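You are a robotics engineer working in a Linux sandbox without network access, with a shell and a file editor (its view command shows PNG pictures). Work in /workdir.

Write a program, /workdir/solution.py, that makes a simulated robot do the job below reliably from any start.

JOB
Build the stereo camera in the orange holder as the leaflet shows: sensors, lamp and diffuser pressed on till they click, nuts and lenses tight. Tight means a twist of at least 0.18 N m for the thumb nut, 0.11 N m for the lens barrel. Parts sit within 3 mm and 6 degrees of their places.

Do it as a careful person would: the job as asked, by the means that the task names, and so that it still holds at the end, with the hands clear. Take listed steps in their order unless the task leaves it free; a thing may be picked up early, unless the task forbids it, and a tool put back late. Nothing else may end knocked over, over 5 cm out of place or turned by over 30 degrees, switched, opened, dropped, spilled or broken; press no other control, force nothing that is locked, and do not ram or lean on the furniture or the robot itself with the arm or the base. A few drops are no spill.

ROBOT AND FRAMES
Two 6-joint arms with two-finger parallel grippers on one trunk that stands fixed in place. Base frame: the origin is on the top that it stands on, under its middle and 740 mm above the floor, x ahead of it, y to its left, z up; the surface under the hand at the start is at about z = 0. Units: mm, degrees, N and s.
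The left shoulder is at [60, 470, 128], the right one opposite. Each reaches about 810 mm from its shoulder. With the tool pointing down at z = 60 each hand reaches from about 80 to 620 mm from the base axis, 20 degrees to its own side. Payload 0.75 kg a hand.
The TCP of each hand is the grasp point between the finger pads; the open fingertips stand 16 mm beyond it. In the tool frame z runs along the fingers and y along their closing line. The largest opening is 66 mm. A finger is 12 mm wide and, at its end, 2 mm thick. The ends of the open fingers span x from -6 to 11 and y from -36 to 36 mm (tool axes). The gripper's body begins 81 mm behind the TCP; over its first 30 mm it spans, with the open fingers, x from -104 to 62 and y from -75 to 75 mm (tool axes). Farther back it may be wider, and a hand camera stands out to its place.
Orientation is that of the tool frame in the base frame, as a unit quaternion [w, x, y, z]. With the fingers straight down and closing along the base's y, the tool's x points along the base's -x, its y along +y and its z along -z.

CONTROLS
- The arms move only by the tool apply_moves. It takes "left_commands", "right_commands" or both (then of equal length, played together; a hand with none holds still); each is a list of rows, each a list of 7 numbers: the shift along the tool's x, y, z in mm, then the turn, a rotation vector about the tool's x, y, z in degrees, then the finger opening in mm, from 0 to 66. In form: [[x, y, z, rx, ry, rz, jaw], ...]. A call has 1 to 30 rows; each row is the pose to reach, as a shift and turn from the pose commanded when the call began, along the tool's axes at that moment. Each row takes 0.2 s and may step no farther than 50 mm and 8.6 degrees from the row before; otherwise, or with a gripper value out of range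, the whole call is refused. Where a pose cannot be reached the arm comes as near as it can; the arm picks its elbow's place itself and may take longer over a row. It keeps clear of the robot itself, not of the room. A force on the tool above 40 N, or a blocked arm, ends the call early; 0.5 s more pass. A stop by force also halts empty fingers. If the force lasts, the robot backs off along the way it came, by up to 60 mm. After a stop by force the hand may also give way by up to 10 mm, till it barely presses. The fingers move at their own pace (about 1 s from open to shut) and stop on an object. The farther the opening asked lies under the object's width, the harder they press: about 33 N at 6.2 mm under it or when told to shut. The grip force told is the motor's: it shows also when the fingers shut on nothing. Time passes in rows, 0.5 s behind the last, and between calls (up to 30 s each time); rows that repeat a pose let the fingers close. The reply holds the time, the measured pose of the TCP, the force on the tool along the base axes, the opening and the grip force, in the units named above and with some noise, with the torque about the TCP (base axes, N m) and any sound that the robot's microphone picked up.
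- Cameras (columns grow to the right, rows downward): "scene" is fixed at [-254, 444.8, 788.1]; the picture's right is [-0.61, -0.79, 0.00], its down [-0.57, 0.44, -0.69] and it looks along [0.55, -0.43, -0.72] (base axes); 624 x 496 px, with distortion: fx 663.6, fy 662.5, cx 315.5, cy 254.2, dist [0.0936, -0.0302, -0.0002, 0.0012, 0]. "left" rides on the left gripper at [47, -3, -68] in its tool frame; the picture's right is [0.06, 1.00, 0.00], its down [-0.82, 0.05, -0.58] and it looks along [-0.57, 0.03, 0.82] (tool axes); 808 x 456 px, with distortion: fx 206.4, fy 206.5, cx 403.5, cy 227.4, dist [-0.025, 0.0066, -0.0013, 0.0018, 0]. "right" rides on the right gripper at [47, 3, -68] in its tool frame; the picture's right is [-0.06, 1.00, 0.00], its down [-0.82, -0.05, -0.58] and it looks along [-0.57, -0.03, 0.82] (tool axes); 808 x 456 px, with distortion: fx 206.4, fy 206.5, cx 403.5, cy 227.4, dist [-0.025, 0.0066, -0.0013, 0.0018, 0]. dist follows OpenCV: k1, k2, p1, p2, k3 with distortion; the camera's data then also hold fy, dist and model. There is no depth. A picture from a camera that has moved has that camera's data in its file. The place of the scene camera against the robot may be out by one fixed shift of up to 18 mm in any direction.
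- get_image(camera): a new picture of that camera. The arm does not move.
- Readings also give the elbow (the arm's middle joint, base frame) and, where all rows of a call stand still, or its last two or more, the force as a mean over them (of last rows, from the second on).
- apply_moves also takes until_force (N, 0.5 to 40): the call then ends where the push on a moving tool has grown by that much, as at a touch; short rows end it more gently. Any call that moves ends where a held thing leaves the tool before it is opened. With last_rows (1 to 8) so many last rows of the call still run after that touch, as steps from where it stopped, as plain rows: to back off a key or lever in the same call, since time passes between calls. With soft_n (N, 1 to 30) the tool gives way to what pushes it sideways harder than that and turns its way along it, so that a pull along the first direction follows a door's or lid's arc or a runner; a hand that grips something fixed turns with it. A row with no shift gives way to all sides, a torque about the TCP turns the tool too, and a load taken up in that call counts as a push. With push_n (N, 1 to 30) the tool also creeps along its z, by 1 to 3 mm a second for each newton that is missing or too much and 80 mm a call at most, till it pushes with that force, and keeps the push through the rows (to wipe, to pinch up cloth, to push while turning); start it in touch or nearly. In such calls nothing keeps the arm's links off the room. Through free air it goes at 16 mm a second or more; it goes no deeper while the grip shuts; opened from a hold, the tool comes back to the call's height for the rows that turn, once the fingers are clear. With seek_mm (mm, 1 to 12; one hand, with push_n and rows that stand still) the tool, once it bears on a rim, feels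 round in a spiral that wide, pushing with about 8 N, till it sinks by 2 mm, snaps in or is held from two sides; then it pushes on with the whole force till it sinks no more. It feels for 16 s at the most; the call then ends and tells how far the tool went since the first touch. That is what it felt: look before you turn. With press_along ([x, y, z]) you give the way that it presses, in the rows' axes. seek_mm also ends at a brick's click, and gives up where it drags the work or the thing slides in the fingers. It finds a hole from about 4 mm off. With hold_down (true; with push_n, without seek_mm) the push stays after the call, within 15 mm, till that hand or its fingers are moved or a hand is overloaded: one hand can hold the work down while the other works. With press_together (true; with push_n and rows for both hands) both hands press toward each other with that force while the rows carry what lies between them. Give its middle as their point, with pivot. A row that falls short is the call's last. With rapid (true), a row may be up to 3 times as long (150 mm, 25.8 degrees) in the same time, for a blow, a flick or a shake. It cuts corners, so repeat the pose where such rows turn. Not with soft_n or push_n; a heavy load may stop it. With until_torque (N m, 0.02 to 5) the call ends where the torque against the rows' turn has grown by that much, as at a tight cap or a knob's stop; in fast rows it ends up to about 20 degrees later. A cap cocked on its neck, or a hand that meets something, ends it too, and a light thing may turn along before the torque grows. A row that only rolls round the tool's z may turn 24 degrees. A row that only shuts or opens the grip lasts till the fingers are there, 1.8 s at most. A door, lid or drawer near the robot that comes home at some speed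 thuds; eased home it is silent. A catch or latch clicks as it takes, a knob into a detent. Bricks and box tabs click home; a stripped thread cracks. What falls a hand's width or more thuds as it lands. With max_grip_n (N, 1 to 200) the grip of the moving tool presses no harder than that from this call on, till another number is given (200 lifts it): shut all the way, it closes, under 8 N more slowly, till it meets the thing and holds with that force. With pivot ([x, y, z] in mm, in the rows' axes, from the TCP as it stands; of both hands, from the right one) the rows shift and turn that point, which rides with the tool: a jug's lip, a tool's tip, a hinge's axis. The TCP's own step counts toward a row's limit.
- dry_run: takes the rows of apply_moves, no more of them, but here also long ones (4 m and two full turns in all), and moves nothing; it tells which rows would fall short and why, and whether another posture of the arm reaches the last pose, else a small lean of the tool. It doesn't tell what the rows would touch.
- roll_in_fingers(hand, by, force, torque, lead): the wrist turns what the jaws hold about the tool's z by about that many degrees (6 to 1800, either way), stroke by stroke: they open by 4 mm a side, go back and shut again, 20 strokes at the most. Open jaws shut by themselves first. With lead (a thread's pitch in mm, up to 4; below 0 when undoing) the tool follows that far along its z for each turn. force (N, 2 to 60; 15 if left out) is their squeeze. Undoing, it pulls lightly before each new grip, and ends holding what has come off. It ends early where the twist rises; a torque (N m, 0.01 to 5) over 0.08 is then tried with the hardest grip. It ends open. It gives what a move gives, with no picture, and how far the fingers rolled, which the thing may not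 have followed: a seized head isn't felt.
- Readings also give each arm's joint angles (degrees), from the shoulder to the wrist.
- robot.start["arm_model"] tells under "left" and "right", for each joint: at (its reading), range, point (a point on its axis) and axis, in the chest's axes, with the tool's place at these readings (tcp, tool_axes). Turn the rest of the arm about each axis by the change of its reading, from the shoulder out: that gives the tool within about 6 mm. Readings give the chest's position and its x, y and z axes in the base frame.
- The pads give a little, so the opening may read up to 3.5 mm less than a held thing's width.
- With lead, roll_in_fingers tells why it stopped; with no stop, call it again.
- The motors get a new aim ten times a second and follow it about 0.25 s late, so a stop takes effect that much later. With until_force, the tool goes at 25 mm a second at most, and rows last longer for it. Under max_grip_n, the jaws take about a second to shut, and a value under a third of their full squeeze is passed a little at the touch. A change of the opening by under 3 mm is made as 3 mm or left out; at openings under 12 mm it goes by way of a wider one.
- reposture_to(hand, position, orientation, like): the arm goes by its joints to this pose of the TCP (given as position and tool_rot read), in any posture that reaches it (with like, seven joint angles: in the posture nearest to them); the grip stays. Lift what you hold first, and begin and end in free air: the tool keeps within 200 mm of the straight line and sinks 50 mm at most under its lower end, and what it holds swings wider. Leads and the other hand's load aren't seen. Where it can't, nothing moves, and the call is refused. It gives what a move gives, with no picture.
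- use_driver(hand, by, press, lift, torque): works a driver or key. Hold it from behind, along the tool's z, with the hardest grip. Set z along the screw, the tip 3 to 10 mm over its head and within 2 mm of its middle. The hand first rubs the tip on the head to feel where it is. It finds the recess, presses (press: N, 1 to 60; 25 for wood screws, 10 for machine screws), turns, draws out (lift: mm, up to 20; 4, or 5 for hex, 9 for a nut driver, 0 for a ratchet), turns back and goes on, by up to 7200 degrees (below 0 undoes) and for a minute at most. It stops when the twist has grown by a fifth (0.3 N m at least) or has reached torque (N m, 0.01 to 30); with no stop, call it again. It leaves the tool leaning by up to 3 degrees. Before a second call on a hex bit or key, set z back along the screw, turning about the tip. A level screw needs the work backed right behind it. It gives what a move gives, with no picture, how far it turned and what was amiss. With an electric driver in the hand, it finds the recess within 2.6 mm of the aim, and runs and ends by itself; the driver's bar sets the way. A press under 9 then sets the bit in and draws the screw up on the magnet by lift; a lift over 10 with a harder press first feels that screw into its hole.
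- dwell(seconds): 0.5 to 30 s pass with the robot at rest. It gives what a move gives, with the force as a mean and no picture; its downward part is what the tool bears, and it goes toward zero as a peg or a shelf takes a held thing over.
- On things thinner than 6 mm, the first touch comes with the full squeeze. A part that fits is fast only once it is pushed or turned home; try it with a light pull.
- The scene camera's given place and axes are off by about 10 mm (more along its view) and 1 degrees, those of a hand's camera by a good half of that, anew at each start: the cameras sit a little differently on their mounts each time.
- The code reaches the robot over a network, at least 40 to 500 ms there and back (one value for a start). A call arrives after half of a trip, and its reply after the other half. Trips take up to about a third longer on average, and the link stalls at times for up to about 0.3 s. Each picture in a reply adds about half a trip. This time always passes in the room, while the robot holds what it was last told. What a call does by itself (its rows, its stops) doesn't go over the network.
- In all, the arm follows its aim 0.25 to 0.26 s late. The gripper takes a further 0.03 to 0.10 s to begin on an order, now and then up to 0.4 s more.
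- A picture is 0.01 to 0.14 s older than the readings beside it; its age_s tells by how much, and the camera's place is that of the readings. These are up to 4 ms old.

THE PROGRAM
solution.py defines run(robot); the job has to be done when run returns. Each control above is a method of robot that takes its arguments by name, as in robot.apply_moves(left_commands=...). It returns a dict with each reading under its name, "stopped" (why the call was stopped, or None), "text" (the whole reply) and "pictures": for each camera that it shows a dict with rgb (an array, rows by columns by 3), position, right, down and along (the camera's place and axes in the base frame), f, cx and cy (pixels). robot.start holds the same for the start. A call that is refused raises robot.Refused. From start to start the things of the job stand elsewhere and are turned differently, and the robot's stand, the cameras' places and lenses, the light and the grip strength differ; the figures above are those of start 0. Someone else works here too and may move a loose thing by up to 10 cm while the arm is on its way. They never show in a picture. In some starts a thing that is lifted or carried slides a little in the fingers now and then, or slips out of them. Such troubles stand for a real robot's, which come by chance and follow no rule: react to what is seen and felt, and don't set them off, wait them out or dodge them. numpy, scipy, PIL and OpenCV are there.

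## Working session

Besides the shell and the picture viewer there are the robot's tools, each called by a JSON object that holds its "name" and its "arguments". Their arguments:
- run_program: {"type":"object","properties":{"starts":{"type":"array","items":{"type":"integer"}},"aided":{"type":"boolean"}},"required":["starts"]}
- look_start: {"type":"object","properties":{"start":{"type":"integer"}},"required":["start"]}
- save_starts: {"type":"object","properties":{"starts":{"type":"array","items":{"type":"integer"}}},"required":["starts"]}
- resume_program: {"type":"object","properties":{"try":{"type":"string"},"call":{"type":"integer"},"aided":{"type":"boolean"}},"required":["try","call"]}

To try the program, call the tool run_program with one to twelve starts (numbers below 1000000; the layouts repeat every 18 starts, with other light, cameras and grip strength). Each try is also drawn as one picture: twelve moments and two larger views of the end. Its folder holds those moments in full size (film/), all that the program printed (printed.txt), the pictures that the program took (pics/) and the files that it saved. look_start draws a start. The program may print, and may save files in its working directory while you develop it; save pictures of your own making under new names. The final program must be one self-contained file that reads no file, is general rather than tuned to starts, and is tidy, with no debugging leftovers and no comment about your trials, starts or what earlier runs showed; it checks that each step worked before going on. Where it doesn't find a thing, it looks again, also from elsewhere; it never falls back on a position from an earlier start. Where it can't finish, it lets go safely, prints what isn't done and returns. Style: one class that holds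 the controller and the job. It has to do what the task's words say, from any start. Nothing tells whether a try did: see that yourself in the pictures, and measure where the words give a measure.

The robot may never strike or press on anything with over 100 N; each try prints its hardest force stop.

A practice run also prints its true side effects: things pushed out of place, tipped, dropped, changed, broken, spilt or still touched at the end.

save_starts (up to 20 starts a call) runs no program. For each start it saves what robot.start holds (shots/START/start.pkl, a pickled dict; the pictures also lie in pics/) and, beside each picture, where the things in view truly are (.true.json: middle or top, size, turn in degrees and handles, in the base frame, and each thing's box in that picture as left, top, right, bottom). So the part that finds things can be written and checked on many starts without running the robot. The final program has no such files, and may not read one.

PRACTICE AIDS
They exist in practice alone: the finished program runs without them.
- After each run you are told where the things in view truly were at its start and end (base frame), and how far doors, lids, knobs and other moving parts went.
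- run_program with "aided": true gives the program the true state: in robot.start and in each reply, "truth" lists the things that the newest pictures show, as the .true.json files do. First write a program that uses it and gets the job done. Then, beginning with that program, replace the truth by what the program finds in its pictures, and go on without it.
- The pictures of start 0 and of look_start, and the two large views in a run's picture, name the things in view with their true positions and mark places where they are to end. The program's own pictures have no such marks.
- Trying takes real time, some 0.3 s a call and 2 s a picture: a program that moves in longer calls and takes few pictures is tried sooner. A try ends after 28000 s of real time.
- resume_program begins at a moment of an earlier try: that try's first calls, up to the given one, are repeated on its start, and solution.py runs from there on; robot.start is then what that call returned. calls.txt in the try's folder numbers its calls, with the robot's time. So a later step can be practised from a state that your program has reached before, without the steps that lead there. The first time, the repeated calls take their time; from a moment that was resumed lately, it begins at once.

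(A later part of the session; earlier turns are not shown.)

{"name": "run_program", "arguments": {"starts": [54,57,60,62,64,65,66,70], "aided": true}}

```text
start 54: the program ran to its end; ended at 535 s after 265 calls; force stops 0; side effects: none; picture: runs/027_start54/film.png
truly, at the start (base frame, mm): camera housing middle [132.0, 188.0, 24.0], turned -130.0 degrees; camera board middle [311.0, 212.0, 8.0], turned -56.0 degrees; camera cover middle [376.0, -246.0, 15.0], turned -85.0 degrees; image sensor middle [412.0, 130.0, 7.0], turned 37.0 degrees; thumb nut middle [227.0, -75.0, 6.0], turned -1.0 degrees; lens barrel middle [178.0, -365.0, 14.0], turned 51.0 degrees; image sensor middle [462.0, 266.0, 7.0], turned 33.0 degrees; thumb nut middle [227.0, -468.0, 6.0], turned -120.0 degrees; lens barrel middle [415.0, -78.0, 14.0], turned -175.0 degrees; fill lamp middle [462.0, -1.0, 11.0], turned 164.0 degrees; lamp diffuser middle [206.0, -128.0, 8.0], turned -179.0 degrees; camera leaflet middle [589.0, -20.0, 133.0], turned -90.0 degrees
truly, at the end (base frame, mm): camera housing middle [340.0, -20.0, 32.0], turned -90.0 degrees; camera cover middle [340.0, -19.0, 37.0], turned -90.0 degrees; image sensor middle [340.0, 17.0, 33.0], turned 90.0 degrees; thumb nut middle [341.0, 62.0, 51.0], turned 1.0 degrees; lens barrel middle [178.0, -365.0, 14.0], turned 51.0 degrees; thumb nut middle [227.0, -468.0, 6.0], turned -120.0 degrees; lens barrel middle [415.0, -78.0, 14.0], turned -175.0 degrees; fill lamp middle [462.0, -1.0, 11.0], turned 164.0 degrees; lamp diffuser middle [206.0, -128.0, 8.0], turned -179.0 degrees
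Not done: a nut is not in place; a lens is not in place; a lens is not in place; a lamp is not in place; a diffuser is not in place.

start 57: the program ran to its end; ended at 1259 s after 559 calls; force stops 0; side effects: none; picture: runs/027_start57/film.png
truly, at the start (base frame, mm): camera housing middle [200.0, 130.0, 24.0], turned 120.0 degrees; camera board middle [407.0, 347.0, 8.0], turned 76.0 degrees; camera cover middle [568.0, -343.0, 15.0], turned 161.0 degrees; image sensor middle [309.0, -12.0, 7.0], turned -111.0 degrees; thumb nut middle [195.0, -48.0, 6.0], turned 89.0 degrees; lens barrel middle [390.0, -172.0, 14.0], turned 3.0 degrees; image sensor middle [557.0, 274.0, 7.0], turned -71.0 degrees; thumb nut middle [332.0, -137.0, 6.0], turned -129.0 degrees; lens barrel middle [155.0, -314.0, 14.0], turned -89.0 degrees; fill lamp middle [315.0, -404.0, 11.0], turned 146.0 degrees; lamp diffuser middle [361.0, -287.0, 8.0], turned 33.0 degrees; camera leaflet middle [639.0, -20.0, 133.0], turned -90.0 degrees
truly, at the end (base frame, mm): camera housing middle [390.0, -20.0, 32.0], turned -90.0 degrees; camera cover middle [391.0, -20.0, 36.0], turned -90.0 degrees; thumb nut middle [390.0, 62.0, 51.0], turned 70.0 degrees; lens barrel middle [391.0, -56.0, 59.0], turned -13.0 degrees; thumb nut middle [390.0, -102.0, 51.0], turned -146.0 degrees; lens barrel middle [391.0, 16.0, 59.0], turned 157.0 degrees; fill lamp middle [391.0, -20.0, 55.0], turned -150.0 degrees; lamp diffuser middle [391.0, -20.0, 69.0], turned 52.0 degrees
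The camera is built.

start 60: the program ran to its end; ended at 965 s after 477 calls; force stops 0; side effects: none; picture: runs/027_start60/film.png
truly, at the start (base frame, mm): camera housing middle [96.0, 197.0, 24.0], turned 67.0 degrees; camera board middle [312.0, 215.0, 8.0], turned -123.0 degrees; camera cover middle [497.0, -325.0, 15.0], turned 175.0 degrees; image sensor middle [504.0, 268.0, 7.0], turned -157.0 degrees; thumb nut middle [423.0, 8.0, 6.0], turned -178.0 degrees; lens barrel middle [237.0, -223.0, 14.0], turned 4.0 degrees; image sensor middle [529.0, 357.0, 7.0], turned -120.0 degrees; thumb nut middle [300.0, -338.0, 6.0], turned -153.0 degrees; lens barrel middle [445.0, -398.0, 14.0], turned -80.0 degrees; fill lamp middle [275.0, -129.0, 11.0], turned 85.0 degrees; lamp diffuser middle [271.0, -172.0, 8.0], turned 3.0 degrees; camera leaflet middle [570.0, -8.0, 133.0], turned -91.0 degrees
truly, at the end (base frame, mm): camera housing middle [340.0, -20.0, 32.0], turned 90.0 degrees; camera cover middle [340.0, -20.0, 36.0], turned -90.0 degrees; thumb nut middle [340.0, 62.0, 51.0], turned 158.0 degrees; lens barrel middle [340.0, 16.0, 59.0], turned -6.0 degrees; thumb nut middle [340.0, -102.0, 51.0], turned -158.0 degrees; lens barrel middle [340.0, -56.0, 59.0], turned -28.0 degrees; fill lamp middle [340.0, -20.0, 56.0], turned 143.0 degrees; lamp diffuser middle [340.0, -21.0, 70.0], turned 20.0 degrees
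The camera is built.

start 62: the program ran to its end; ended at 987 s after 529 calls; force stops 0; side effects: none; picture: runs/027_start62/film.png
truly, at the start (base frame, mm): camera housing middle [186.0, 291.0, 24.0], turned -11.0 degrees; camera board middle [403.0, 432.0, 8.0], turned 8.0 degrees; camera cover middle [535.0, -363.0, 15.0], turned -63.0 degrees; image sensor middle [281.0, 202.0, 7.0], turned 30.0 degrees; thumb nut middle [437.0, -181.0, 6.0], turned -22.0 degrees; lens barrel middle [465.0, -23.0, 14.0], turned -139.0 degrees; image sensor middle [327.0, 70.0, 7.0], turned 141.0 degrees; thumb nut middle [333.0, -360.0, 6.0], turned 91.0 degrees; lens barrel middle [317.0, -157.0, 14.0], turned -80.0 degrees; fill lamp middle [335.0, -66.0, 11.0], turned 151.0 degrees; lamp diffuser middle [209.0, -177.0, 8.0], turned 106.0 degrees; camera leaflet middle [614.0, 7.0, 133.0], turned -86.0 degrees
truly, at the end (base frame, mm): camera housing middle [390.0, 30.0, 32.0], turned -90.0 degrees; camera cover middle [390.0, 30.0, 36.0], turned 90.0 degrees; thumb nut middle [390.0, 112.0, 51.0], turned 25.0 degrees; lens barrel middle [390.0, 66.0, 59.0], turned 144.0 degrees; thumb nut middle [390.0, -52.0, 51.0], turned 98.0 degrees; lens barrel middle [390.0, -6.0, 59.0], turned -72.0 degrees; fill lamp middle [390.0, 30.0, 55.0], turned 128.0 degrees; lamp diffuser middle [390.0, 30.0, 69.0], turned 44.0 degrees
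The camera is built.

start 64: the program ran to its end; ended at 1139 s after 510 calls; force stops 0; side effects: none; picture: runs/027_start64/film.png
truly, at the start (base frame, mm): camera housing middle [120.0, 219.0, 24.0], turned -133.0 degrees; camera board middle [152.0, -36.0, 8.0], turned -175.0 degrees; camera cover middle [389.0, -233.0, 15.0], turned -88.0 degrees; image sensor middle [272.0, 345.0, 7.0], turned -80.0 degrees; thumb nut middle [364.0, 45.0, 6.0], turned -101.0 degrees; lens barrel middle [302.0, -354.0, 14.0], turned -41.0 degrees; image sensor middle [389.0, 219.0, 7.0], turned 11.0 degrees; thumb nut middle [289.0, -290.0, 6.0], turned -2.0 degrees; lens barrel middle [255.0, -209.0, 14.0], turned 34.0 degrees; fill lamp middle [171.0, -227.0, 11.0], turned -103.0 degrees; lamp diffuser middle [319.0, -164.0, 8.0], turned -78.0 degrees; camera leaflet middle [539.0, 30.0, 133.0], turned -90.0 degrees
truly, at the end (base frame, mm): camera housing middle [291.0, 29.0, 32.0], turned -90.0 degrees; camera cover middle [291.0, 29.0, 36.0], turned -90.0 degrees; thumb nut middle [291.0, 111.0, 51.0], turned -129.0 degrees; lens barrel middle [291.0, 65.0, 59.0], turned -25.0 degrees; thumb nut middle [291.0, -53.0, 51.0], turned 5.0 degrees; lens barrel middle [291.0, -7.0, 59.0], turned 80.0 degrees; fill lamp middle [291.0, 29.0, 55.0], turned 142.0 degrees; lamp diffuser middle [291.0, 29.0, 69.0], turned -110.0 degrees
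The camera is built.

start 65: the program ran to its end; ended at 114 s after 55 calls; force stops 0; side effects: none; picture: runs/027_start65/film.png
truly, at the start (base frame, mm): camera housing middle [83.0, 328.0, 24.0], turned -173.0 degrees; camera board middle [260.0, 427.0, 8.0], turned 112.0 degrees; camera cover middle [391.0, -186.0, 15.0], turned -157.0 degrees; image sensor middle [375.0, 469.0, 7.0], turned -152.0 degrees; thumb nut middle [239.0, -272.0, 6.0], turned 71.0 degrees; lens barrel middle [174.0, -226.0, 14.0], turned 133.0 degrees; image sensor middle [150.0, 159.0, 7.0], turned -44.0 degrees; thumb nut middle [267.0, -29.0, 6.0], turned 50.0 degrees; lens barrel middle [140.0, 63.0, 14.0], turned 33.0 degrees; lamp diffuser middle [155.0, -8.0, 8.0], turned -169.0 degrees; camera leaflet middle [464.0, 134.0, 133.0], turned -93.0 degrees
truly, at the end (base frame, mm): camera housing middle [83.0, 328.0, 24.0], turned -173.0 degrees; camera board middle [260.0, 427.0, 8.0], turned 112.0 degrees; camera cover middle [391.0, -186.0, 15.0], turned -157.0 degrees; image sensor middle [375.0, 469.0, 7.0], turned -152.0 degrees; thumb nut middle [239.0, -272.0, 6.0], turned 71.0 degrees; lens barrel middle [174.0, -226.0, 14.0], turned 133.0 degrees; image sensor middle [150.0, 159.0, 7.0], turned -44.0 degrees; thumb nut middle [267.0, -29.0, 6.0], turned 50.0 degrees; lens barrel middle [140.0, 63.0, 14.0], turned 33.0 degrees; lamp diffuser middle [155.0, -8.0, 8.0], turned -169.0 degrees; camera leaflet middle [464.0, 134.0, 133.0], turned -93.0 degrees
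Not done: a housing is not in place; a board is not in place; a sensor is not in place; a sensor is not in place; a cover is not in place; a nut is not in place; a nut is not in place; a lens is not in place; a lens is not in place; a lamp is not in place; a diffuser is not in place.

start 66: the program ran to its end; ended at 978 s after 492 calls; force stops 0; side effects: none; picture: runs/027_start66/film.png
truly, at the start (base frame, mm): camera housing middle [269.0, 44.0, 24.0], turned 96.0 degrees; camera board middle [391.0, 308.0, 8.0], turned 44.0 degrees; camera cover middle [555.0, -321.0, 15.0], turned -23.0 degrees; image sensor middle [473.0, 83.0, 7.0], turned -3.0 degrees; thumb nut middle [149.0, -57.0, 6.0], turned 167.0 degrees; lens barrel middle [461.0, -73.0, 14.0], turned -44.0 degrees; image sensor middle [161.0, 125.0, 7.0], turned -111.0 degrees; thumb nut middle [234.0, -440.0, 6.0], turned 152.0 degrees; lens barrel middle [178.0, -246.0, 14.0], turned -63.0 degrees; fill lamp middle [374.0, -326.0, 11.0], turned 55.0 degrees; lamp diffuser middle [386.0, -178.0, 8.0], turned 157.0 degrees; camera leaflet middle [612.0, 43.0, 133.0], turned -92.0 degrees
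truly, at the end (base frame, mm): camera housing middle [390.0, -21.0, 32.0], turned 90.0 degrees; camera cover middle [390.0, -21.0, 36.0], turned 90.0 degrees; thumb nut middle [390.0, 61.0, 51.0], turned 174.0 degrees; lens barrel middle [390.0, -57.0, 59.0], turned 6.0 degrees; thumb nut middle [390.0, -103.0, 51.0], turned 160.0 degrees; lens barrel middle [391.0, 15.0, 59.0], turned -162.0 degrees; fill lamp middle [390.0, -21.0, 55.0], turned 118.0 degrees; lamp diffuser middle [391.0, -21.0, 69.0], turned 159.0 degrees
The camera is built.

start 70: the program ran to its end; ended at 109 s after 59 calls; force stops 0; side effects: none; picture: runs/027_start70/film.png
truly, at the start (base frame, mm): camera housing middle [200.0, 381.0, 24.0], turned 90.0 degrees; camera board middle [210.0, 78.0, 8.0], turned -14.0 degrees; camera cover middle [393.0, -333.0, 15.0], turned 58.0 degrees; image sensor middle [521.0, 381.0, 7.0], turned -133.0 degrees; thumb nut middle [454.0, 100.0, 6.0], turned -19.0 degrees; lens barrel middle [188.0, -44.0, 14.0], turned 133.0 degrees; image sensor middle [459.0, 367.0, 7.0], turned 5.0 degrees; thumb nut middle [248.0, -303.0, 6.0], turned 93.0 degrees; lens barrel middle [468.0, -19.0, 14.0], turned 162.0 degrees; fill lamp middle [309.0, -79.0, 11.0], turned 69.0 degrees; lamp diffuser middle [473.0, -144.0, 8.0], turned 145.0 degrees; camera leaflet middle [640.0, 34.0, 133.0], turned -91.0 degrees
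truly, at the end (base frame, mm): camera housing middle [200.0, 381.0, 24.0], turned 90.0 degrees; camera board middle [210.0, 78.0, 8.0], turned -14.0 degrees; camera cover middle [393.0, -333.0, 15.0], turned 58.0 degrees; image sensor middle [521.0, 381.0, 7.0], turned -133.0 degrees; thumb nut middle [454.0, 100.0, 6.0], turned -19.0 degrees; lens barrel middle [188.0, -44.0, 14.0], turned 133.0 degrees; image sensor middle [459.0, 367.0, 7.0], turned 5.0 degrees; thumb nut middle [248.0, -303.0, 6.0], turned 93.0 degrees; lens barrel middle [468.0, -19.0, 14.0], turned 162.0 degrees; fill lamp middle [309.0, -79.0, 11.0], turned 69.0 degrees; lamp diffuser middle [473.0, -144.0, 8.0], turned 145.0 degrees
Not done: a housing is not in place; a board is not in place; a sensor is not in place; a sensor is not in place; a cover is not in place; a nut is not in place; a nut is not in place; a lens is not in place; a lens is not in place; a lamp is not in place; a diffuser is not in place.
```

```bash
cd /workdir && ls && cat build.sh && cat dev/brief.sh && wc -l src/*.py && ls -d */ && ls runs 2>/dev/null | tail -20
```

```text
__pycache__
build.sh
dev
pics
runs
shots
solution.py
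src
start0
v
#!/bin/bash
cd /workdir; cat src/[a-z]_*.py "$@" > solution.py; python3 -m py_compile solution.py
#!/bin/bash
# brief.sh run : key events of each start
for d in /workdir/runs/$1*; do echo "== $(basename $d) $(tail -1 $d/printed.txt | cut -c1-100) $(tail -1 $d/log.txt | cut -c1-30)"; grep -E -A${A:-0} --no-group-separator -e "${2:--> False|SLID|\*|CRASH|tighten False|bring_near|lowered False|seated False}" $d/log.txt | grep -v "'snap'\|torque grew\|twist against" | cut -c1-${W:-150} | head -${N:-30}; done
  198 src/a_geometry.py
  145 src/b_shapes.py
  238 src/c_vision.py
  202 src/d_estimate.py
  170 src/e_motion.py
  133 src/f_find.py
   88 src/g_pick.py
  100 src/h_place.py
   91 src/i_fix.py
  126 src/j_job.py
 1491 total
__pycache__/
dev/
pics/
runs/
shots/
src/
start0/
v/
025_start1
025_start2
025_start40
025_start41
025_start42
025_start43
025_start44
025_start45
026_start1
026_start40
026_start41
026_start43
027_start54
027_start57
027_start60
027_start62
027_start64
027_start65
027_start66
027_start70
```

```bash
cd /workdir && cat src/a_geometry.py src/b_shapes.py
```

```text
"""Builds the stereo camera in the orange holder, in the order of the leaflet.

Units are mm, degrees, N and s. Poses are 4 x 4 matrices; a part's frame lies in the middle of its
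underside, with x along its length.
"""
import itertools
from collections import namedtuple
from types import SimpleNamespace

import cv2
import numpy as np
from numpy.linalg import inv, norm
from scipy.linalg import block_diag
from scipy.spatial import ConvexHull
from scipy.spatial.transform import Rotation

RAD = np.pi / 180
HANDS = ("left", "right")


# ---------------------------------------------------------------------------------------- geometry

def turn(vector):
    """Rotation matrix of a rotation vector."""
    return cv2.Rodrigues(np.array(vector, float) * RAD)[0]


def turn_vector(rotation):
    return Rotation.from_matrix(rotation).as_rotvec(degrees=True)


def frame(rotation=np.eye(3), place=(0, 0, 0)):
    pose = np.eye(4)
    pose[:3, :3], pose[:3, 3] = rotation, place
    return pose


def as_pose(six):
    """Pose of a shift followed by a rotation vector."""
    return frame(turn(six[3:]), six[:3])


def as_six(pose):
    return np.r_[pose[:3, 3], turn_vector(pose[:3, :3])]


def upright(x=0.0, y=0.0, z=0.0, yaw=0.0):
    return as_pose([x, y, z, 0, 0, yaw])


def pointing_down(x=0.0, y=0.0, z=0.0, yaw=0.0):
    """Tool pose with the fingers down and the camera looking along the yaw."""
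    return upright(x, y, z, yaw) @ np.diag([-1.0, 1, -1, 1])


def raised(pose, height):
    return upright(z=height) @ pose


def mapped(pose, points):
    return points @ pose[:3, :3].T + pose[:3, 3]


def pose_gap(goal, pose):
    """Shift and turn from the pose to the goal, along the outer frame's axes."""
    return np.r_[goal[:3, 3] - pose[:3, 3], turn_vector(goal[:3, :3] @ pose[:3, :3].T)]


def between(first, second, share):
    gap = pose_gap(second, first) * share
    return frame(turn(gap[3:]) @ first[:3, :3], first[:3, 3] + gap[:3])


def yaw_of(pose):
    return np.arctan2(-pose[0, 1], pose[1, 1]) / RAD


def bearing(vector):
    return np.arctan2(vector[1], vector[0]) / RAD


def tilt_of(pose):
    return np.arccos(np.clip(pose[2, 2], -1, 1)) / RAD


def wrapped(angle, period=360.0):
    return (angle + period / 2) % period - period / 2


def nearest_rotation(matrix):
    left, _, right = np.linalg.svd(matrix)
    return left @ right


# -------------------------------------------------------------------------------------- kinematics

LEAST_BEND = 21

Chain = namedtuple("Chain", "used axes points zero limits tool")


def make_chain(model, chest):
    """The six moving joints of an arm model, in the base frame."""
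    used = [j for j, (low, high) in enumerate(model["range"]) if high > low]
    axes = np.array(model["axis"], float)[used]
    tool = frame(nearest_rotation(np.array(model["tool_axes"]).T), np.array(model["tcp"]) + chest)
    return Chain(used, axes / norm(axes, axis=1)[:, None], np.array(model["point"])[used] + chest,
                 np.array(model["at"])[used], np.array(model["range"])[used], tool)


def forward(chain, joints):
    """Tool pose, and how it shifts and turns with each joint."""
    pose, axes, points = np.eye(4), [], []
    for axis, point, angle in zip(chain.axes, chain.points, joints - chain.zero):
        axes.append(pose[:3, :3] @ axis)
        points.append(mapped(pose, point))
        rotation = turn(axis * angle)
        pose = pose @ frame(rotation, point - rotation @ point)
    pose = pose @ chain.tool
    return pose, np.hstack([np.cross(axes, pose[:3, 3] - points) * RAD, axes]).T


def inverse(chain, goal, joints):
    """Joint angles near the given ones that reach the goal, or None."""
    joints = np.array(joints, float)
    for _ in range(25):
        pose, jacobian = forward(chain, joints)
        gap = pose_gap(goal, pose)
        if np.abs(gap).max() < 2e-3:
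            return joints
        step = np.linalg.solve(jacobian.T @ jacobian + 1e-4 * np.eye(6), jacobian.T @ gap)
        joints += step * min(1, 25 / np.abs(step).max())
        joints[2] = max(joints[2], 15)
    return None


def reach(chain, goal):
    """Joint angles within the limits that reach the goal with the wrist above the tool, or None."""
    foot, joints = chain.points[0], chain.zero.copy()
    swing = wrapped(bearing(goal[:3, 3] - foot) - bearing(chain.tool[:3, 3] - foot))
    joints[0] += swing * chain.axes[0, 2]
    joints[5] = wrapped(joints[5] + (yaw_of(goal) - yaw_of(chain.tool) - swing) * chain.axes[5, 2])
    joints = inverse(chain, goal, joints)
    if joints is None or joints[2] < LEAST_BEND or np.any(np.abs(joints - chain.limits.mean(1)) > np.ptp(chain.limits, axis=1) / 2 - 6):
        return None
    return joints


def radius_of(chain, pose):
    return norm((pose[:3, 3] - chain.points[0])[:2])


def droop(chain, joints):
    """How far the arm's weight turns each joint beyond its command."""
    return np.array([0, 0.0034 * (radius_of(chain, forward(chain, joints)[0]) - 65), 0.35, 0, 0, 0])


def stickiness(chain, joints):
    """How far each joint trails its command for friction."""
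    return np.array([0.14, 0.2 + 0.002 * radius_of(chain, forward(chain, joints)[0]), 0.44, 0.25, 0.25, 0.25])


def read_joints(chain, reply, hand):
    """Joint angles that agree best with both the read angles and the read pose of the tool."""
    joints = np.array(reply[hand + "_joint angles"], float)[chain.used]
    w, x, y, z = reply[hand + "_tool_rot"]
    pose, jacobian = forward(chain, joints)
    gap = pose_gap(frame(Rotation.from_quat([x, y, z, w]).as_matrix(), reply[hand + "_position"]), pose)
    weighted = jacobian.T * [0.3, 0.3, 0.3, 1, 1, 1]
    return joints + np.linalg.solve(weighted @ jacobian + np.eye(6), weighted @ gap)


def joint_path(chain, corners):
    """Joint angles for each row of a way through the corners, slow near each of them."""
    path = []
    for start, end in zip(corners, corners[1:]):
        shift = norm(pose_gap(forward(chain, end)[0], forward(chain, start)[0])[:3])
        roll = abs(end[5] - start[5]) + abs(end[0] - start[0])
        if max(shift, roll) > 1:
            count = int(max(shift / 30, roll / 6.5)) + 2
            shares = np.arange(1, count + 1) / count
            path += [start + (end - start) * (share - np.sin(2 * np.pi * share) / 20) for share in shares]
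    return path or [corners[-1]]


def in_rows(start, aims):
    """The commanded poses, with more between them where a step would be too long for one row."""
    rows = []
    for last, aim in zip([start, *aims], aims):
        gap = pose_gap(aim, last)
        count = int(max(norm(gap[:3]) / 48, norm(gap[3:]) / 8.3)) + 1
        rows += [between(last, aim, k / count) for k in range(1, count + 1)]
    return rows


def clearance(obstacles, points):
    """A lower bound on the distance from the points to convex obstacles, each given by its face planes."""
    return min((points @ planes[:, :3].T + planes[:, 3]).max(1).min() for planes in obstacles)


# ------------------------------------------------------------------------------------------ shapes

# Mixes of red, green, blue and greyness that are high on a surface and low on what lies around it.
ORANGE, BLUE, GREEN = (0.7, -0.2, -0.5, 0), (0, -0.7, 0.7, 0), (-0.25, 0.75, -0.5, 0)
BRASS, RED, SILVER = (0.4, 0.3, -0.58, 0), (0.5, -0.9, 0.2, 0), (0.1, 0, 0, 1)
DARK, WHITE, ANY = (-0.3, -0.4, -0.3, 0), (0.6, 0, 0.4, 0), (0, 0, 0, 0)

Solid = namedtuple("Solid", "middle reach planes starts ends sides colour")
Kind = namedtuple("Kind", "name size period hues solids")


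def unlike(colour):
    return tuple(-share for share in colour)


def solid(corners, colour):
    """Convex hull of the corners. Without a colour it only hides what lies behind it."""
    hull = ConvexHull(corners)
    edges = [(*np.delete(hull.simplices[face], k), face, other)
             for face in range(len(hull.simplices)) for k, other in enumerate(hull.neighbors[face])
             if face < other and hull.equations[face, :3] @ hull.equations[other, :3] < 0.9999]
    edges, middle = np.array(edges), corners.mean(0)
    return Solid(middle, norm(corners - middle, axis=1).max(), np.unique(hull.equations.round(4), axis=0),
                 corners[edges[:, 0]], corners[edges[:, 1]], hull.equations[edges[:, 2:]], colour)


def block(length, width, low, high, colour=None, x=0.0, y=0.0, rounding=0.0):
    signs = np.array(list(itertools.product((-1, 1), repeat=3)), float)
    half = np.array([length, width, high - low]) / 2 - rounding
    ways = np.vstack([np.eye(3), (1 - np.eye(3)) / np.sqrt(2)])
    corners = np.vstack([signs * (half + rounding * way) for way in ways])
    return solid(np.unique(corners, axis=0) + [x, y, (low + high) / 2], colour)


def turned(profile, colour=None, x=0.0, y=0.0):
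    """Round solid with the given radii at the given heights."""
    count = 28 if max(profile)[0] > 6 else 14
    angles = np.arange(count) * 2 * np.pi / count
    ring = np.c_[np.cos(angles), np.sin(angles), np.zeros(count)] / np.cos(np.pi / count)
    return solid(np.vstack([ring * radius + [x, y, z] for radius, z in profile]), colour)


def rod(radius, low, high, colour=None, x=0.0, y=0.0):
    return turned([(radius, low), (radius, high)], colour, x, y)


def disc(radius, z, colour, x=0.0, y=0.0):
    return rod(radius, z, z + 0.01, colour, x, y)


ENDS = (-1, 1)
STUD_X, OPTIC_X = 82.0, 36.0

HOLDER = Kind("holder", (250, 90, 8), 180, ("orange",), [
    block(250, 90, 0, 7.6, ORANGE, rounding=1.2),
    *[block(6, 44, 8, 17, x=99 * a) for a in ENDS],
    *[block(30, 6, 8, 17, x=75 * a, y=31 * b) for a in ENDS for b in ENDS],
    *[rod(4.1, 8, 8.6, unlike(ORANGE), 115.2 * a, 35.1 * b) for a in ENDS for b in ENDS]])
HOUSING = Kind("housing", (190, 54, 12), 180, ("pale", "grey"), [
    block(190, 54, 10, 12, SILVER), block(190, 54, 0, 3),
    *[block(6, 34, 3, 16, ANY, OPTIC_X * a) for a in ENDS], *[rod(5.8, 3, 16, ANY, STUD_X * a) for a in ENDS],
    *[turned([(2.1, 17), (2.1, 46), (1.4, 47)], ANY, STUD_X * a) for a in ENDS]])
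BOARD = Kind("board", (180, 44, 2), 180, ("green",), [
    block(180, 44, 0, 1.6, GREEN), block(24, 24, 1.6, 14.6, DARK),
    *[disc(2.9, 1.6, unlike(GREEN), STUD_X * a) for a in ENDS],
    *[block(9.8, 9.8, 1.6, 5.6, WHITE, OPTIC_X * a) for a in ENDS]])
SENSOR = Kind("sensor", (22, 22, 13), 90, ("red",), [
    block(21.2, 21.2, 0, 13, RED), block(11, 11, 13, 13.01, unlike(RED))])
COVER = Kind("cover", (190, 54, 23), 180, ("blue",), [
    block(190, 54, 0, 23.2, BLUE), rod(3.8, 23.2, 28.8, unlike(BLUE)),
    *[rod(8, 23.2, 28.2, unlike(BLUE), OPTIC_X * a) for a in ENDS],
    *[disc(4.8, 28.2, DARK, OPTIC_X * a) for a in ENDS],
    *[disc(2.7, 23.2, (0, -0.3, -0.7, 0), STUD_X * a) for a in ENDS]])
NUT = Kind("nut", (25, 25, 12), None, ("yellow", "gleaming"), [
    rod(12.2, 0, 11.8, ANY), disc(12.3, 11.8, BRASS), disc(2.8, 11.8, (-0.7, -0.3, 0, 0))])
LENS = Kind("lens", (27, 27, 28), None, ("dark",), [
    rod(13.5, 11.1, 28, DARK), rod(12, 0, 11.1, DARK), disc(9.3, 28, (-0.5, -0.5, 0, 0))])
LAMP = Kind("lamp", (18, 18, 20), None, ("yellow", "gleaming"), [
    rod(8.8, 0, 16, BRASS), turned([(5.3, 16), (5.3, 19), (4.1, 21.3)], (0, 0, 0.3, 0.6))])
DIFFUSER = Kind("diffuser", (18, 18, 16), None, ("white", "pale"), [
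    turned([(9.2, 0), (9.2, 9.6), (8.4, 12), (6.9, 14.5), (3.4, 16)], SILVER)])
LEAFLET = Kind("leaflet", (420, 193, 265), 360, ("pale",), [
    solid(np.array([[x, y, z] for x in (-212, 212) for y, z in ((-2, 0), (195, 0), (195, 268))], float), None)])

# Sharp edges of a finger, with y counted from its pad: start, end, outward way, least opening to see it.
FINGER_EDGES = [((8.97, 2.38, 13.5), (16.37, 19.15, -24.0), (0, 1, 0), 0),
                ((6.5, -0.14, 15.92), (0.51, -0.14, 15.98), (0, -1, 0), 30),
                ((-2.48, 0.14, 13.28), (-24.35, 6.28, -46.56), (0, -1, 0), 15)]
FINGER_HULL = np.array([[8.5, -0.2, 16], [8.5, 1.3, 16], [-1.5, -0.2, 16], [16.5, 19.5, -24], [17, 1, -30],
                        [22, 30, -36], [22, 34, -55], [-26, 6.8, -52], [-30, 8, -66], [-30, 40, -66],
                        [10, 40, -66]])
TIP = 16.0

# The robot's mast and the feet of its arms.
FIXTURES = [rod(62, 0, 900), *[rod(108, 0, 60, x=60, y=470 * a) for a in ENDS]]


def hand_points(opening):
    """Points spread over the outside of the fingers and the gripper's body, in the tool's frame."""
    fingers = [[x, side * (opening / 2 + y), z] for side in ENDS for x, y, z in
               ((-2, 2, TIP), (9, 2, TIP), (-6, 7, 4), (11, 7, 4), (-11, 13, -9), (14, 13, -9), (-20, 24, -34), (19, 24, -34))]
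    ring = [[x, 75 * side] for x in np.linspace(-104, 62, 8) for side in ENDS]
    ring += [[x, y] for x in (-104, 62) for y in np.linspace(-50, 50, 5)]
    return np.array(fingers + [[70, 20 * side, -55] for side in ENDS] + [[*xy, z] for xy in ring for z in (-81, -125)])


def outline(piece, pose):
    """Points on a solid's outline and the outward normals there, for its pose in the camera's frame."""
    eye = inv(pose)[:, 3]
    front = piece.sides @ eye > 0
    rim = front[:, 0] != front[:, 1]
    starts, spans = piece.starts[rim], (piece.ends - piece.starts)[rim]
    normals = np.cross(spans, starts - eye[:3])
    normals *= np.sign(((starts - piece.middle) * normals).sum(1))[:, None]
    counts = np.clip(norm(spans, axis=1) // 2.5, 1, 40).astype(int)
    edge = np.repeat(np.arange(len(counts)), counts)
    share = (np.arange(len(edge)) - (np.cumsum(counts) - counts)[edge] + 0.5) / counts[edge]
    return mapped(pose, starts[edge] + spans[edge] * share[:, None]), normals[edge] @ pose[:3, :3].T


def hidden_by(piece, pose, points):
    """Which of the points, given in the camera's frame, lie in or behind the solid."""
    middle = mapped(pose, piece.middle)
    near = norm(np.cross(points, middle), axis=1) < piece.reach * norm(points, axis=1)
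    normals = piece.planes[:, :3] @ pose[:3, :3].T
    room = normals @ pose[:3, 3] - piece.planes[:, 3] - 0.15
    rate = points[near] @ normals.T + 1e-12
    enter = np.where(rate < 0, room / rate, 0).max(1)
    leave = np.where(rate > 0, room / rate, 1).min(1)
    near[near] = np.maximum(enter, 0) < np.minimum(leave, 1)
    return near


def finger_outline(width, mount):
    """Points on the fingers' edges and the outward normals there, in the camera's frame."""
    points, normals = [], []
    for (start, end, outward, least), side in itertools.product(FINGER_EDGES, ENDS):
        if width >= least:
            line = (np.linspace(start, end, 14) + [0, width / 2, 0]) * [1, side, 1]
            normal = np.cross(line[-1] - line[0], line[0] - mount[:3, 3])
            points.append(line)
            normals.append(np.tile(normal * np.sign(normal[1] * outward[1] * side), (len(line), 1)))
    return mapped(inv(mount), np.vstack(points)), np.vstack(normals) @ mount[:3, :3]
```

```bash
cd /workdir && cat src/c_vision.py
```

```text
# ---------------------------------------------------------------------------------------- pictures

TABLE_COLOUR = np.array([130, 170, 168], np.float32)
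MAP_LEVEL, MAP_HALF = 6.0, 400

View = namedtuple("View", "rgb focal centre distortion covered")
Chart = namedtuple("Chart", "corner eye seen rgb classes")
Sighting = namedtuple("Sighting", "score seen pose")


def camera_pose(picture):
    axes = np.column_stack([picture["right"], picture["down"], picture["along"]])
    return frame(nearest_rotation(axes), picture["position"])


def colour_gains(picture):
    """Gains that undo a camera's brightness and colour cast, judged by the table."""
    hue, saturation, value = cv2.split(cv2.cvtColor(picture["rgb"].astype(np.float32) / 255, cv2.COLOR_RGB2HSV))
    table = (hue > 145) & (hue < 202) & (saturation > 0.13) & (saturation < 0.45) & (value > 0.25)
    if table.sum() < 2000:
        return np.ones(3, np.float32)
    return TABLE_COLOUR / np.median(picture["rgb"][table], axis=0).astype(np.float32)


def make_view(picture, gains, mount, width):
    rgb = cv2.GaussianBlur(picture["rgb"].astype(np.float32) * gains, (0, 0), 0.6)
    focal = np.array([picture["f"], picture.get("fy", picture["f"])])
    centre = np.array([picture["cx"], picture["cy"]])
    covered = np.zeros(rgb.shape[:2], np.uint8)
    for side in ENDS:
        finger = mapped(inv(mount), (FINGER_HULL + [0, width / 2, 0]) * [1, side, 1])
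        pixels = finger[:, :2] / np.maximum(finger[:, 2:], 3) * focal + centre
        cv2.fillConvexPoly(covered, cv2.convexHull(pixels.round().astype(np.int32)), 1)
    covered[[0, -1]] = covered[:, [0, -1]] = 1
    return View(rgb, focal, centre, np.array(picture.get("dist", np.zeros(5)), float),
                cv2.dilate(covered, np.ones((7, 7), np.uint8)))


def project(view, points):
    x, y = np.moveaxis(np.clip(points[..., :2] / np.maximum(points[..., 2:], 1e-3), -3, 3), -1, 0)
    k1, k2, p1, p2, k3 = view.distortion
    square = x * x + y * y
    swell = 1 + square * (k1 + square * (k2 + square * k3))
    return np.stack([x * swell + 2 * p1 * x * y + p2 * (square + 2 * x * x),
                     y * swell + 2 * p2 * x * y + p1 * (square + 2 * y * y)], -1) * view.focal + view.centre


def sample(image, pixels, method=cv2.INTER_CUBIC):
    return cv2.remap(image, pixels.astype(np.float32), None, method, borderMode=cv2.BORDER_REPLICATE)


def in_sight(view, pixels):
    columns, rows = np.moveaxis(np.clip(pixels.round(), 0, np.array(view.covered.shape[::-1]) - 1).astype(int), -1, 0)
    return view.covered[rows, columns] == 0


def edge_slopes(view, points, normals):
    """Pixels that an outline goes outward for each millimetre that a point moves in the camera's frame."""
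    return normals / norm(normals[:, :2], axis=1, keepdims=True) * view.focal[0] / points[:, 2:]


def find_edges(view, points, normals, colours, reach):
    """Searches across an outline for the edge that shows it; gives its distance in pixels and its contrast."""
    across = normals[:, :2] / norm(normals[:, :2], axis=1, keepdims=True)
    span = np.ceil(np.max(reach)) + 1.5
    steps = np.arange(-span, span + 0.1, 0.5)
    lines = sample(view.rgb, project(view, points)[:, None] + across[:, None] * steps[:, None])
    lines = np.dstack([lines, -150 * np.ptp(lines, axis=2) / (np.abs(lines).max(2) + 20)])
    falls = lines[:, :-2] - lines[:, 2:]
    falls = np.where(colours.any(1)[:, None], (falls * colours[:, None]).sum(2), norm(falls[..., :3], axis=2) / 1.7)
    before, at, after, steps = falls[:, :-2], falls[:, 1:-1], falls[:, 2:], steps[2:-2]
    off = np.abs(steps) / np.reshape(reach, (-1, 1))
    merit = np.where((at >= before) & (at > after) & (off <= 1.1), at, 0) * np.exp(-0.7 * off ** 2)
    best = np.arange(len(points)), merit.argmax(1)
    bend = np.minimum(before[best] - 2 * at[best] + after[best], -1e-6)
    distance = steps[best[1]] + np.clip(0.25 * (before[best] - after[best]) / bend, -0.5, 0.5)
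    return distance, np.where(merit[best] > 0, at[best], 0)


def edge_rates(points, slopes):
    """Pixels that an outline moves for each shift and turn about the frame's origin."""
    return np.hstack([slopes, np.cross(points, slopes) * RAD])


def trust(misfit, scale):
    return 1 / (1 + 0.5 * (misfit / scale) ** 2) ** 2 / scale ** 2


def fit_mount(shots, given):
    """The camera's true pose on the hand, from the fingers' edges in views with the given openings."""
    def contrast(shift):
        total = 0
        for darkness, view, points, across in coarse:
            pixels = project(view, points[None] - shift[:, None])
            total += (sample(darkness, pixels - 3 * across) - sample(darkness, pixels + 3 * across)).mean(1)
        return total

    coarse = []
    for view, width in shots:
        points, normals = finger_outline(width, given)
        darkness = cv2.GaussianBlur(np.clip((110 - view.rgb.max(2)) / 40, 0, 1), (0, 0), 1.5)
        coarse.append((darkness, view, points, normals[:, :2] / norm(normals[:, :2], axis=1, keepdims=True)))
    shifts = np.mgrid[-12:12.1:1.5, -12:12.1:1.5, -27:27.1:3].reshape(3, -1).T
    error = np.r_[shifts[contrast(shifts).argmax()], 0, 0, 0]
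    firmness = np.diag(1 / np.array([8, 8, 15, 0.6, 0.6, 0.6]) ** 2)
    for reach in (10, 8, 6, 4, 3, 2, 2):
        matrix, pull = firmness.copy(), -firmness @ error
        for view, width in shots:
            points, normals = finger_outline(width, given @ as_pose(error))
            distance, strength = find_edges(view, points, normals, np.tile(DARK, (len(points), 1)), reach)
            rates = -edge_rates(points, edge_slopes(view, points, normals))
            weight = trust(distance, max(0.4, reach / 3)) * (strength > 10)
            matrix += rates.T @ (rates * weight[:, None])
            pull += rates.T @ (weight * distance)
        error += np.linalg.solve(matrix, pull)
    return given @ as_pose(error)


def colour_classes(rgb):
    hue, saturation, value = cv2.split(cv2.cvtColor(np.maximum(rgb, 0) / 255, cv2.COLOR_RGB2HSV))

    def band(low, high, least):
        return ((hue - low) % 360 < high - low) & (saturation > least) & (value > 0.16)

    table = band(152, 198, 0.13) & (saturation < 0.5) & (value > 0.22)
    grey = ~table & (saturation < 0.17)
    yellow = band(34, 75, 0.22)
    return dict(table=table, red=band(-20, 13, 0.35), orange=band(13, 34, 0.35), yellow=yellow,
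                gleaming=yellow | (grey | band(20, 90, 0.1)) & (value > 0.78),
                green=band(75, 150, 0.16), blue=band(203, 240, 0.35) & (value > 0.25),
                dark=~table & (value < 0.4) | (grey | band(200, 260, 0.1)) & (value < 0.62),
                grey=grey & (value > 0.15), pale=grey & (value > 0.42), white=grey & (value > 0.62))


def chart_of(view, camera):
    """The view's colours laid out on the table, with one cell for each millimetre."""
    eye = camera[:3, 3]
    half = int(min(MAP_HALF, 1.5 * eye[2]))
    offsets = np.mgrid[-half:half + 1, -half:half + 1].T.astype(np.float32)
    points = np.dstack([offsets, np.full(offsets.shape[:2], MAP_LEVEL - eye[2])]) @ camera[:3, :3]
    pixels = project(view, points)
    seen = in_sight(view, pixels) & (points[..., 2] > 20) & (norm(offsets, axis=2) < half)
    rgb = sample(view.rgb, pixels, cv2.INTER_LINEAR)
    return Chart(eye[:2] - half, eye, seen, rgb, {hue: cells & seen for hue, cells in colour_classes(rgb).items()})


def on_chart(chart, points):
    rays = points - chart.eye
    return chart.eye[:2] + rays[:, :2] * (MAP_LEVEL - chart.eye[2]) / rays[:, 2:] - chart.corner


def shadow(chart, kind, pose):
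    """Outline of a thing's main body on a chart."""
    body = kind.solids[:2 if kind.name in ("housing", "lens") else 1]
    corners = np.vstack([ends for piece in body for ends in (piece.starts, piece.ends)])
    return cv2.convexHull(on_chart(chart, mapped(pose, corners)).astype(np.float32))[:, 0]


def centroid(polygon):
    moments = cv2.moments(polygon)
    return np.array([moments["m10"], moments["m01"]]) / moments["m00"]


def match(chart, kind, pose, patch):
    """How well a thing at the pose, with the table around it, explains a patch of its colour."""
    corners = shadow(chart, kind, pose).round().astype(np.int32)
    both = np.vstack([corners, patch])
    low, high = np.maximum(both.min(0) - 10, 0), both.max(0) + 11
    window = np.s_[low[1]:high[1], low[0]:high[0]]
    seen = chart.seen[window]
    expected, shown = (cv2.fillPoly(np.zeros(seen.shape, np.uint8), [polygon - low], 1) for polygon in (corners, patch))
    around = (cv2.dilate(expected, np.ones((17, 17))) > cv2.dilate(expected, np.ones((7, 7)))) & seen
    overlap = (expected & shown & seen).sum() / max(((expected | shown) & seen).sum(), 1)
    clear = chart.classes["table"][window][around].sum() / max(around.sum(), 1)
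    share = min((expected & seen).sum() / cv2.contourArea(corners), 1)
    score = overlap * min(0.25 + clear, 1) * min(share / (0.9 if kind.size[0] < 50 else 0.6), 1)
    if "yellow" in kind.hues:
        top = on_chart(chart, mapped(pose, np.array([[0, 0, kind.size[2]]])))[0]
        paler = cv2.getRectSubPix(chart.rgb, (4, 4), tuple(top))[..., 2].mean() - np.median(chart.rgb[window][shown > 0, 2])
        score *= 1 if (paler > 20) == (kind is LAMP) else 0.7
    return Sighting(score, share, pose)


def is_bare(chart, kind, pose):
    """Whether the chart shows nothing but table where a thing should stand."""
    corners = shadow(chart, kind, pose).round().astype(np.int32)
    expected = cv2.fillPoly(np.zeros(chart.seen.shape, np.uint8), [corners], 1) > 0
    return (expected & chart.classes["table"]).sum() > 0.8 * cv2.contourArea(corners)


def patches(chart, kind):
    """Convex outlines of the patches that have a thing's colour and roughly its size."""
    for hue in kind.hues:
        cells = cv2.morphologyEx(chart.classes[hue].astype(np.uint8), cv2.MORPH_CLOSE, np.ones((3, 3)))
        cells = cv2.morphologyEx(cells, cv2.MORPH_OPEN, np.ones((11, 11) if kind is HOUSING else (3, 3)))
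        for contour in cv2.findContours(cells, cv2.RETR_LIST, cv2.CHAIN_APPROX_SIMPLE)[0]:
            patch = cv2.convexHull(contour)[:, 0]
            if 0.3 < cv2.contourArea(patch) / np.prod(kind.size[:2]) < 3:
                yield patch


def sightings(chart, kind):
    """Places where the chart shows a thing of this kind standing on the table, the best first."""
    length, width, _ = kind.size
    found = []
    for patch in patches(chart, kind):
        middle, sides, angle = cv2.minAreaRect(patch)
        middle = centroid(patch) if length == width else np.array(middle)
        pose = upright(*(middle + chart.corner), 0, angle + 90 * (sides[1] > sides[0]))
        for _ in range(2):
            pose[:2, 3] += middle - centroid(shadow(chart, kind, pose))
        slack = max(length - max(sides), 0) / 2
        tries = [match(chart, kind, pose @ upright(shift), patch) for shift in (0, slack, -slack)]
        found.append(max(tries, key=lambda sighting: sighting.score))
    return sorted((sighting for sighting in found if sighting.score > 0.5), key=lambda sighting: -sighting.score)


def find_leaflet(charts):
    """Pose of the leaflet's lower edge, with y toward its back: a pale strip that ends on the table."""
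    step, corner = 4.0, np.array([200.0, -600.0])
    grid = np.mgrid[:170, :300].T * step + corner
    pale, table = (sum(cv2.remap(chart.classes[hue].astype(np.float32), (grid - chart.corner).astype(np.float32),
                                 None, cv2.INTER_NEAREST) for chart in charts) for hue in ("pale", "table"))
    paleness = ((pale - table) / (pale + table + 0.2)).astype(np.float32)
    best = (0.0, None)
    for yaw in range(-135, -44, 2):
        x, y = np.moveaxis((np.mgrid[-64:65, -64:65].T * step) @ turn([0, 0, yaw])[:2, :2], -1, 0)
        beyond, line = np.abs(x) - LEAFLET.size[0] / 2, (y > 1) & (y < 13)
        zones = [(line & (beyond < 0), 1), (line & (beyond < 0) & (beyond > -25), 1),
                 ((y < -1) & (y > -16) & (beyond < 0), -1), (line & (beyond > 4) & (beyond < 35), -1)]
        merit = np.prod([0.5 + 0.5 * sign * cv2.filter2D(paleness, -1, (zone / zone.sum()).astype(np.float32),
                                                         borderType=cv2.BORDER_CONSTANT) for zone, sign in zones], 0)
        spot = np.unravel_index(merit.argmax(), merit.shape)
        if merit[spot] > best[0]:
            best = merit[spot], upright(*grid[spot], 0, yaw)
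    return Sighting(best[0], 1.0, best[1])
```

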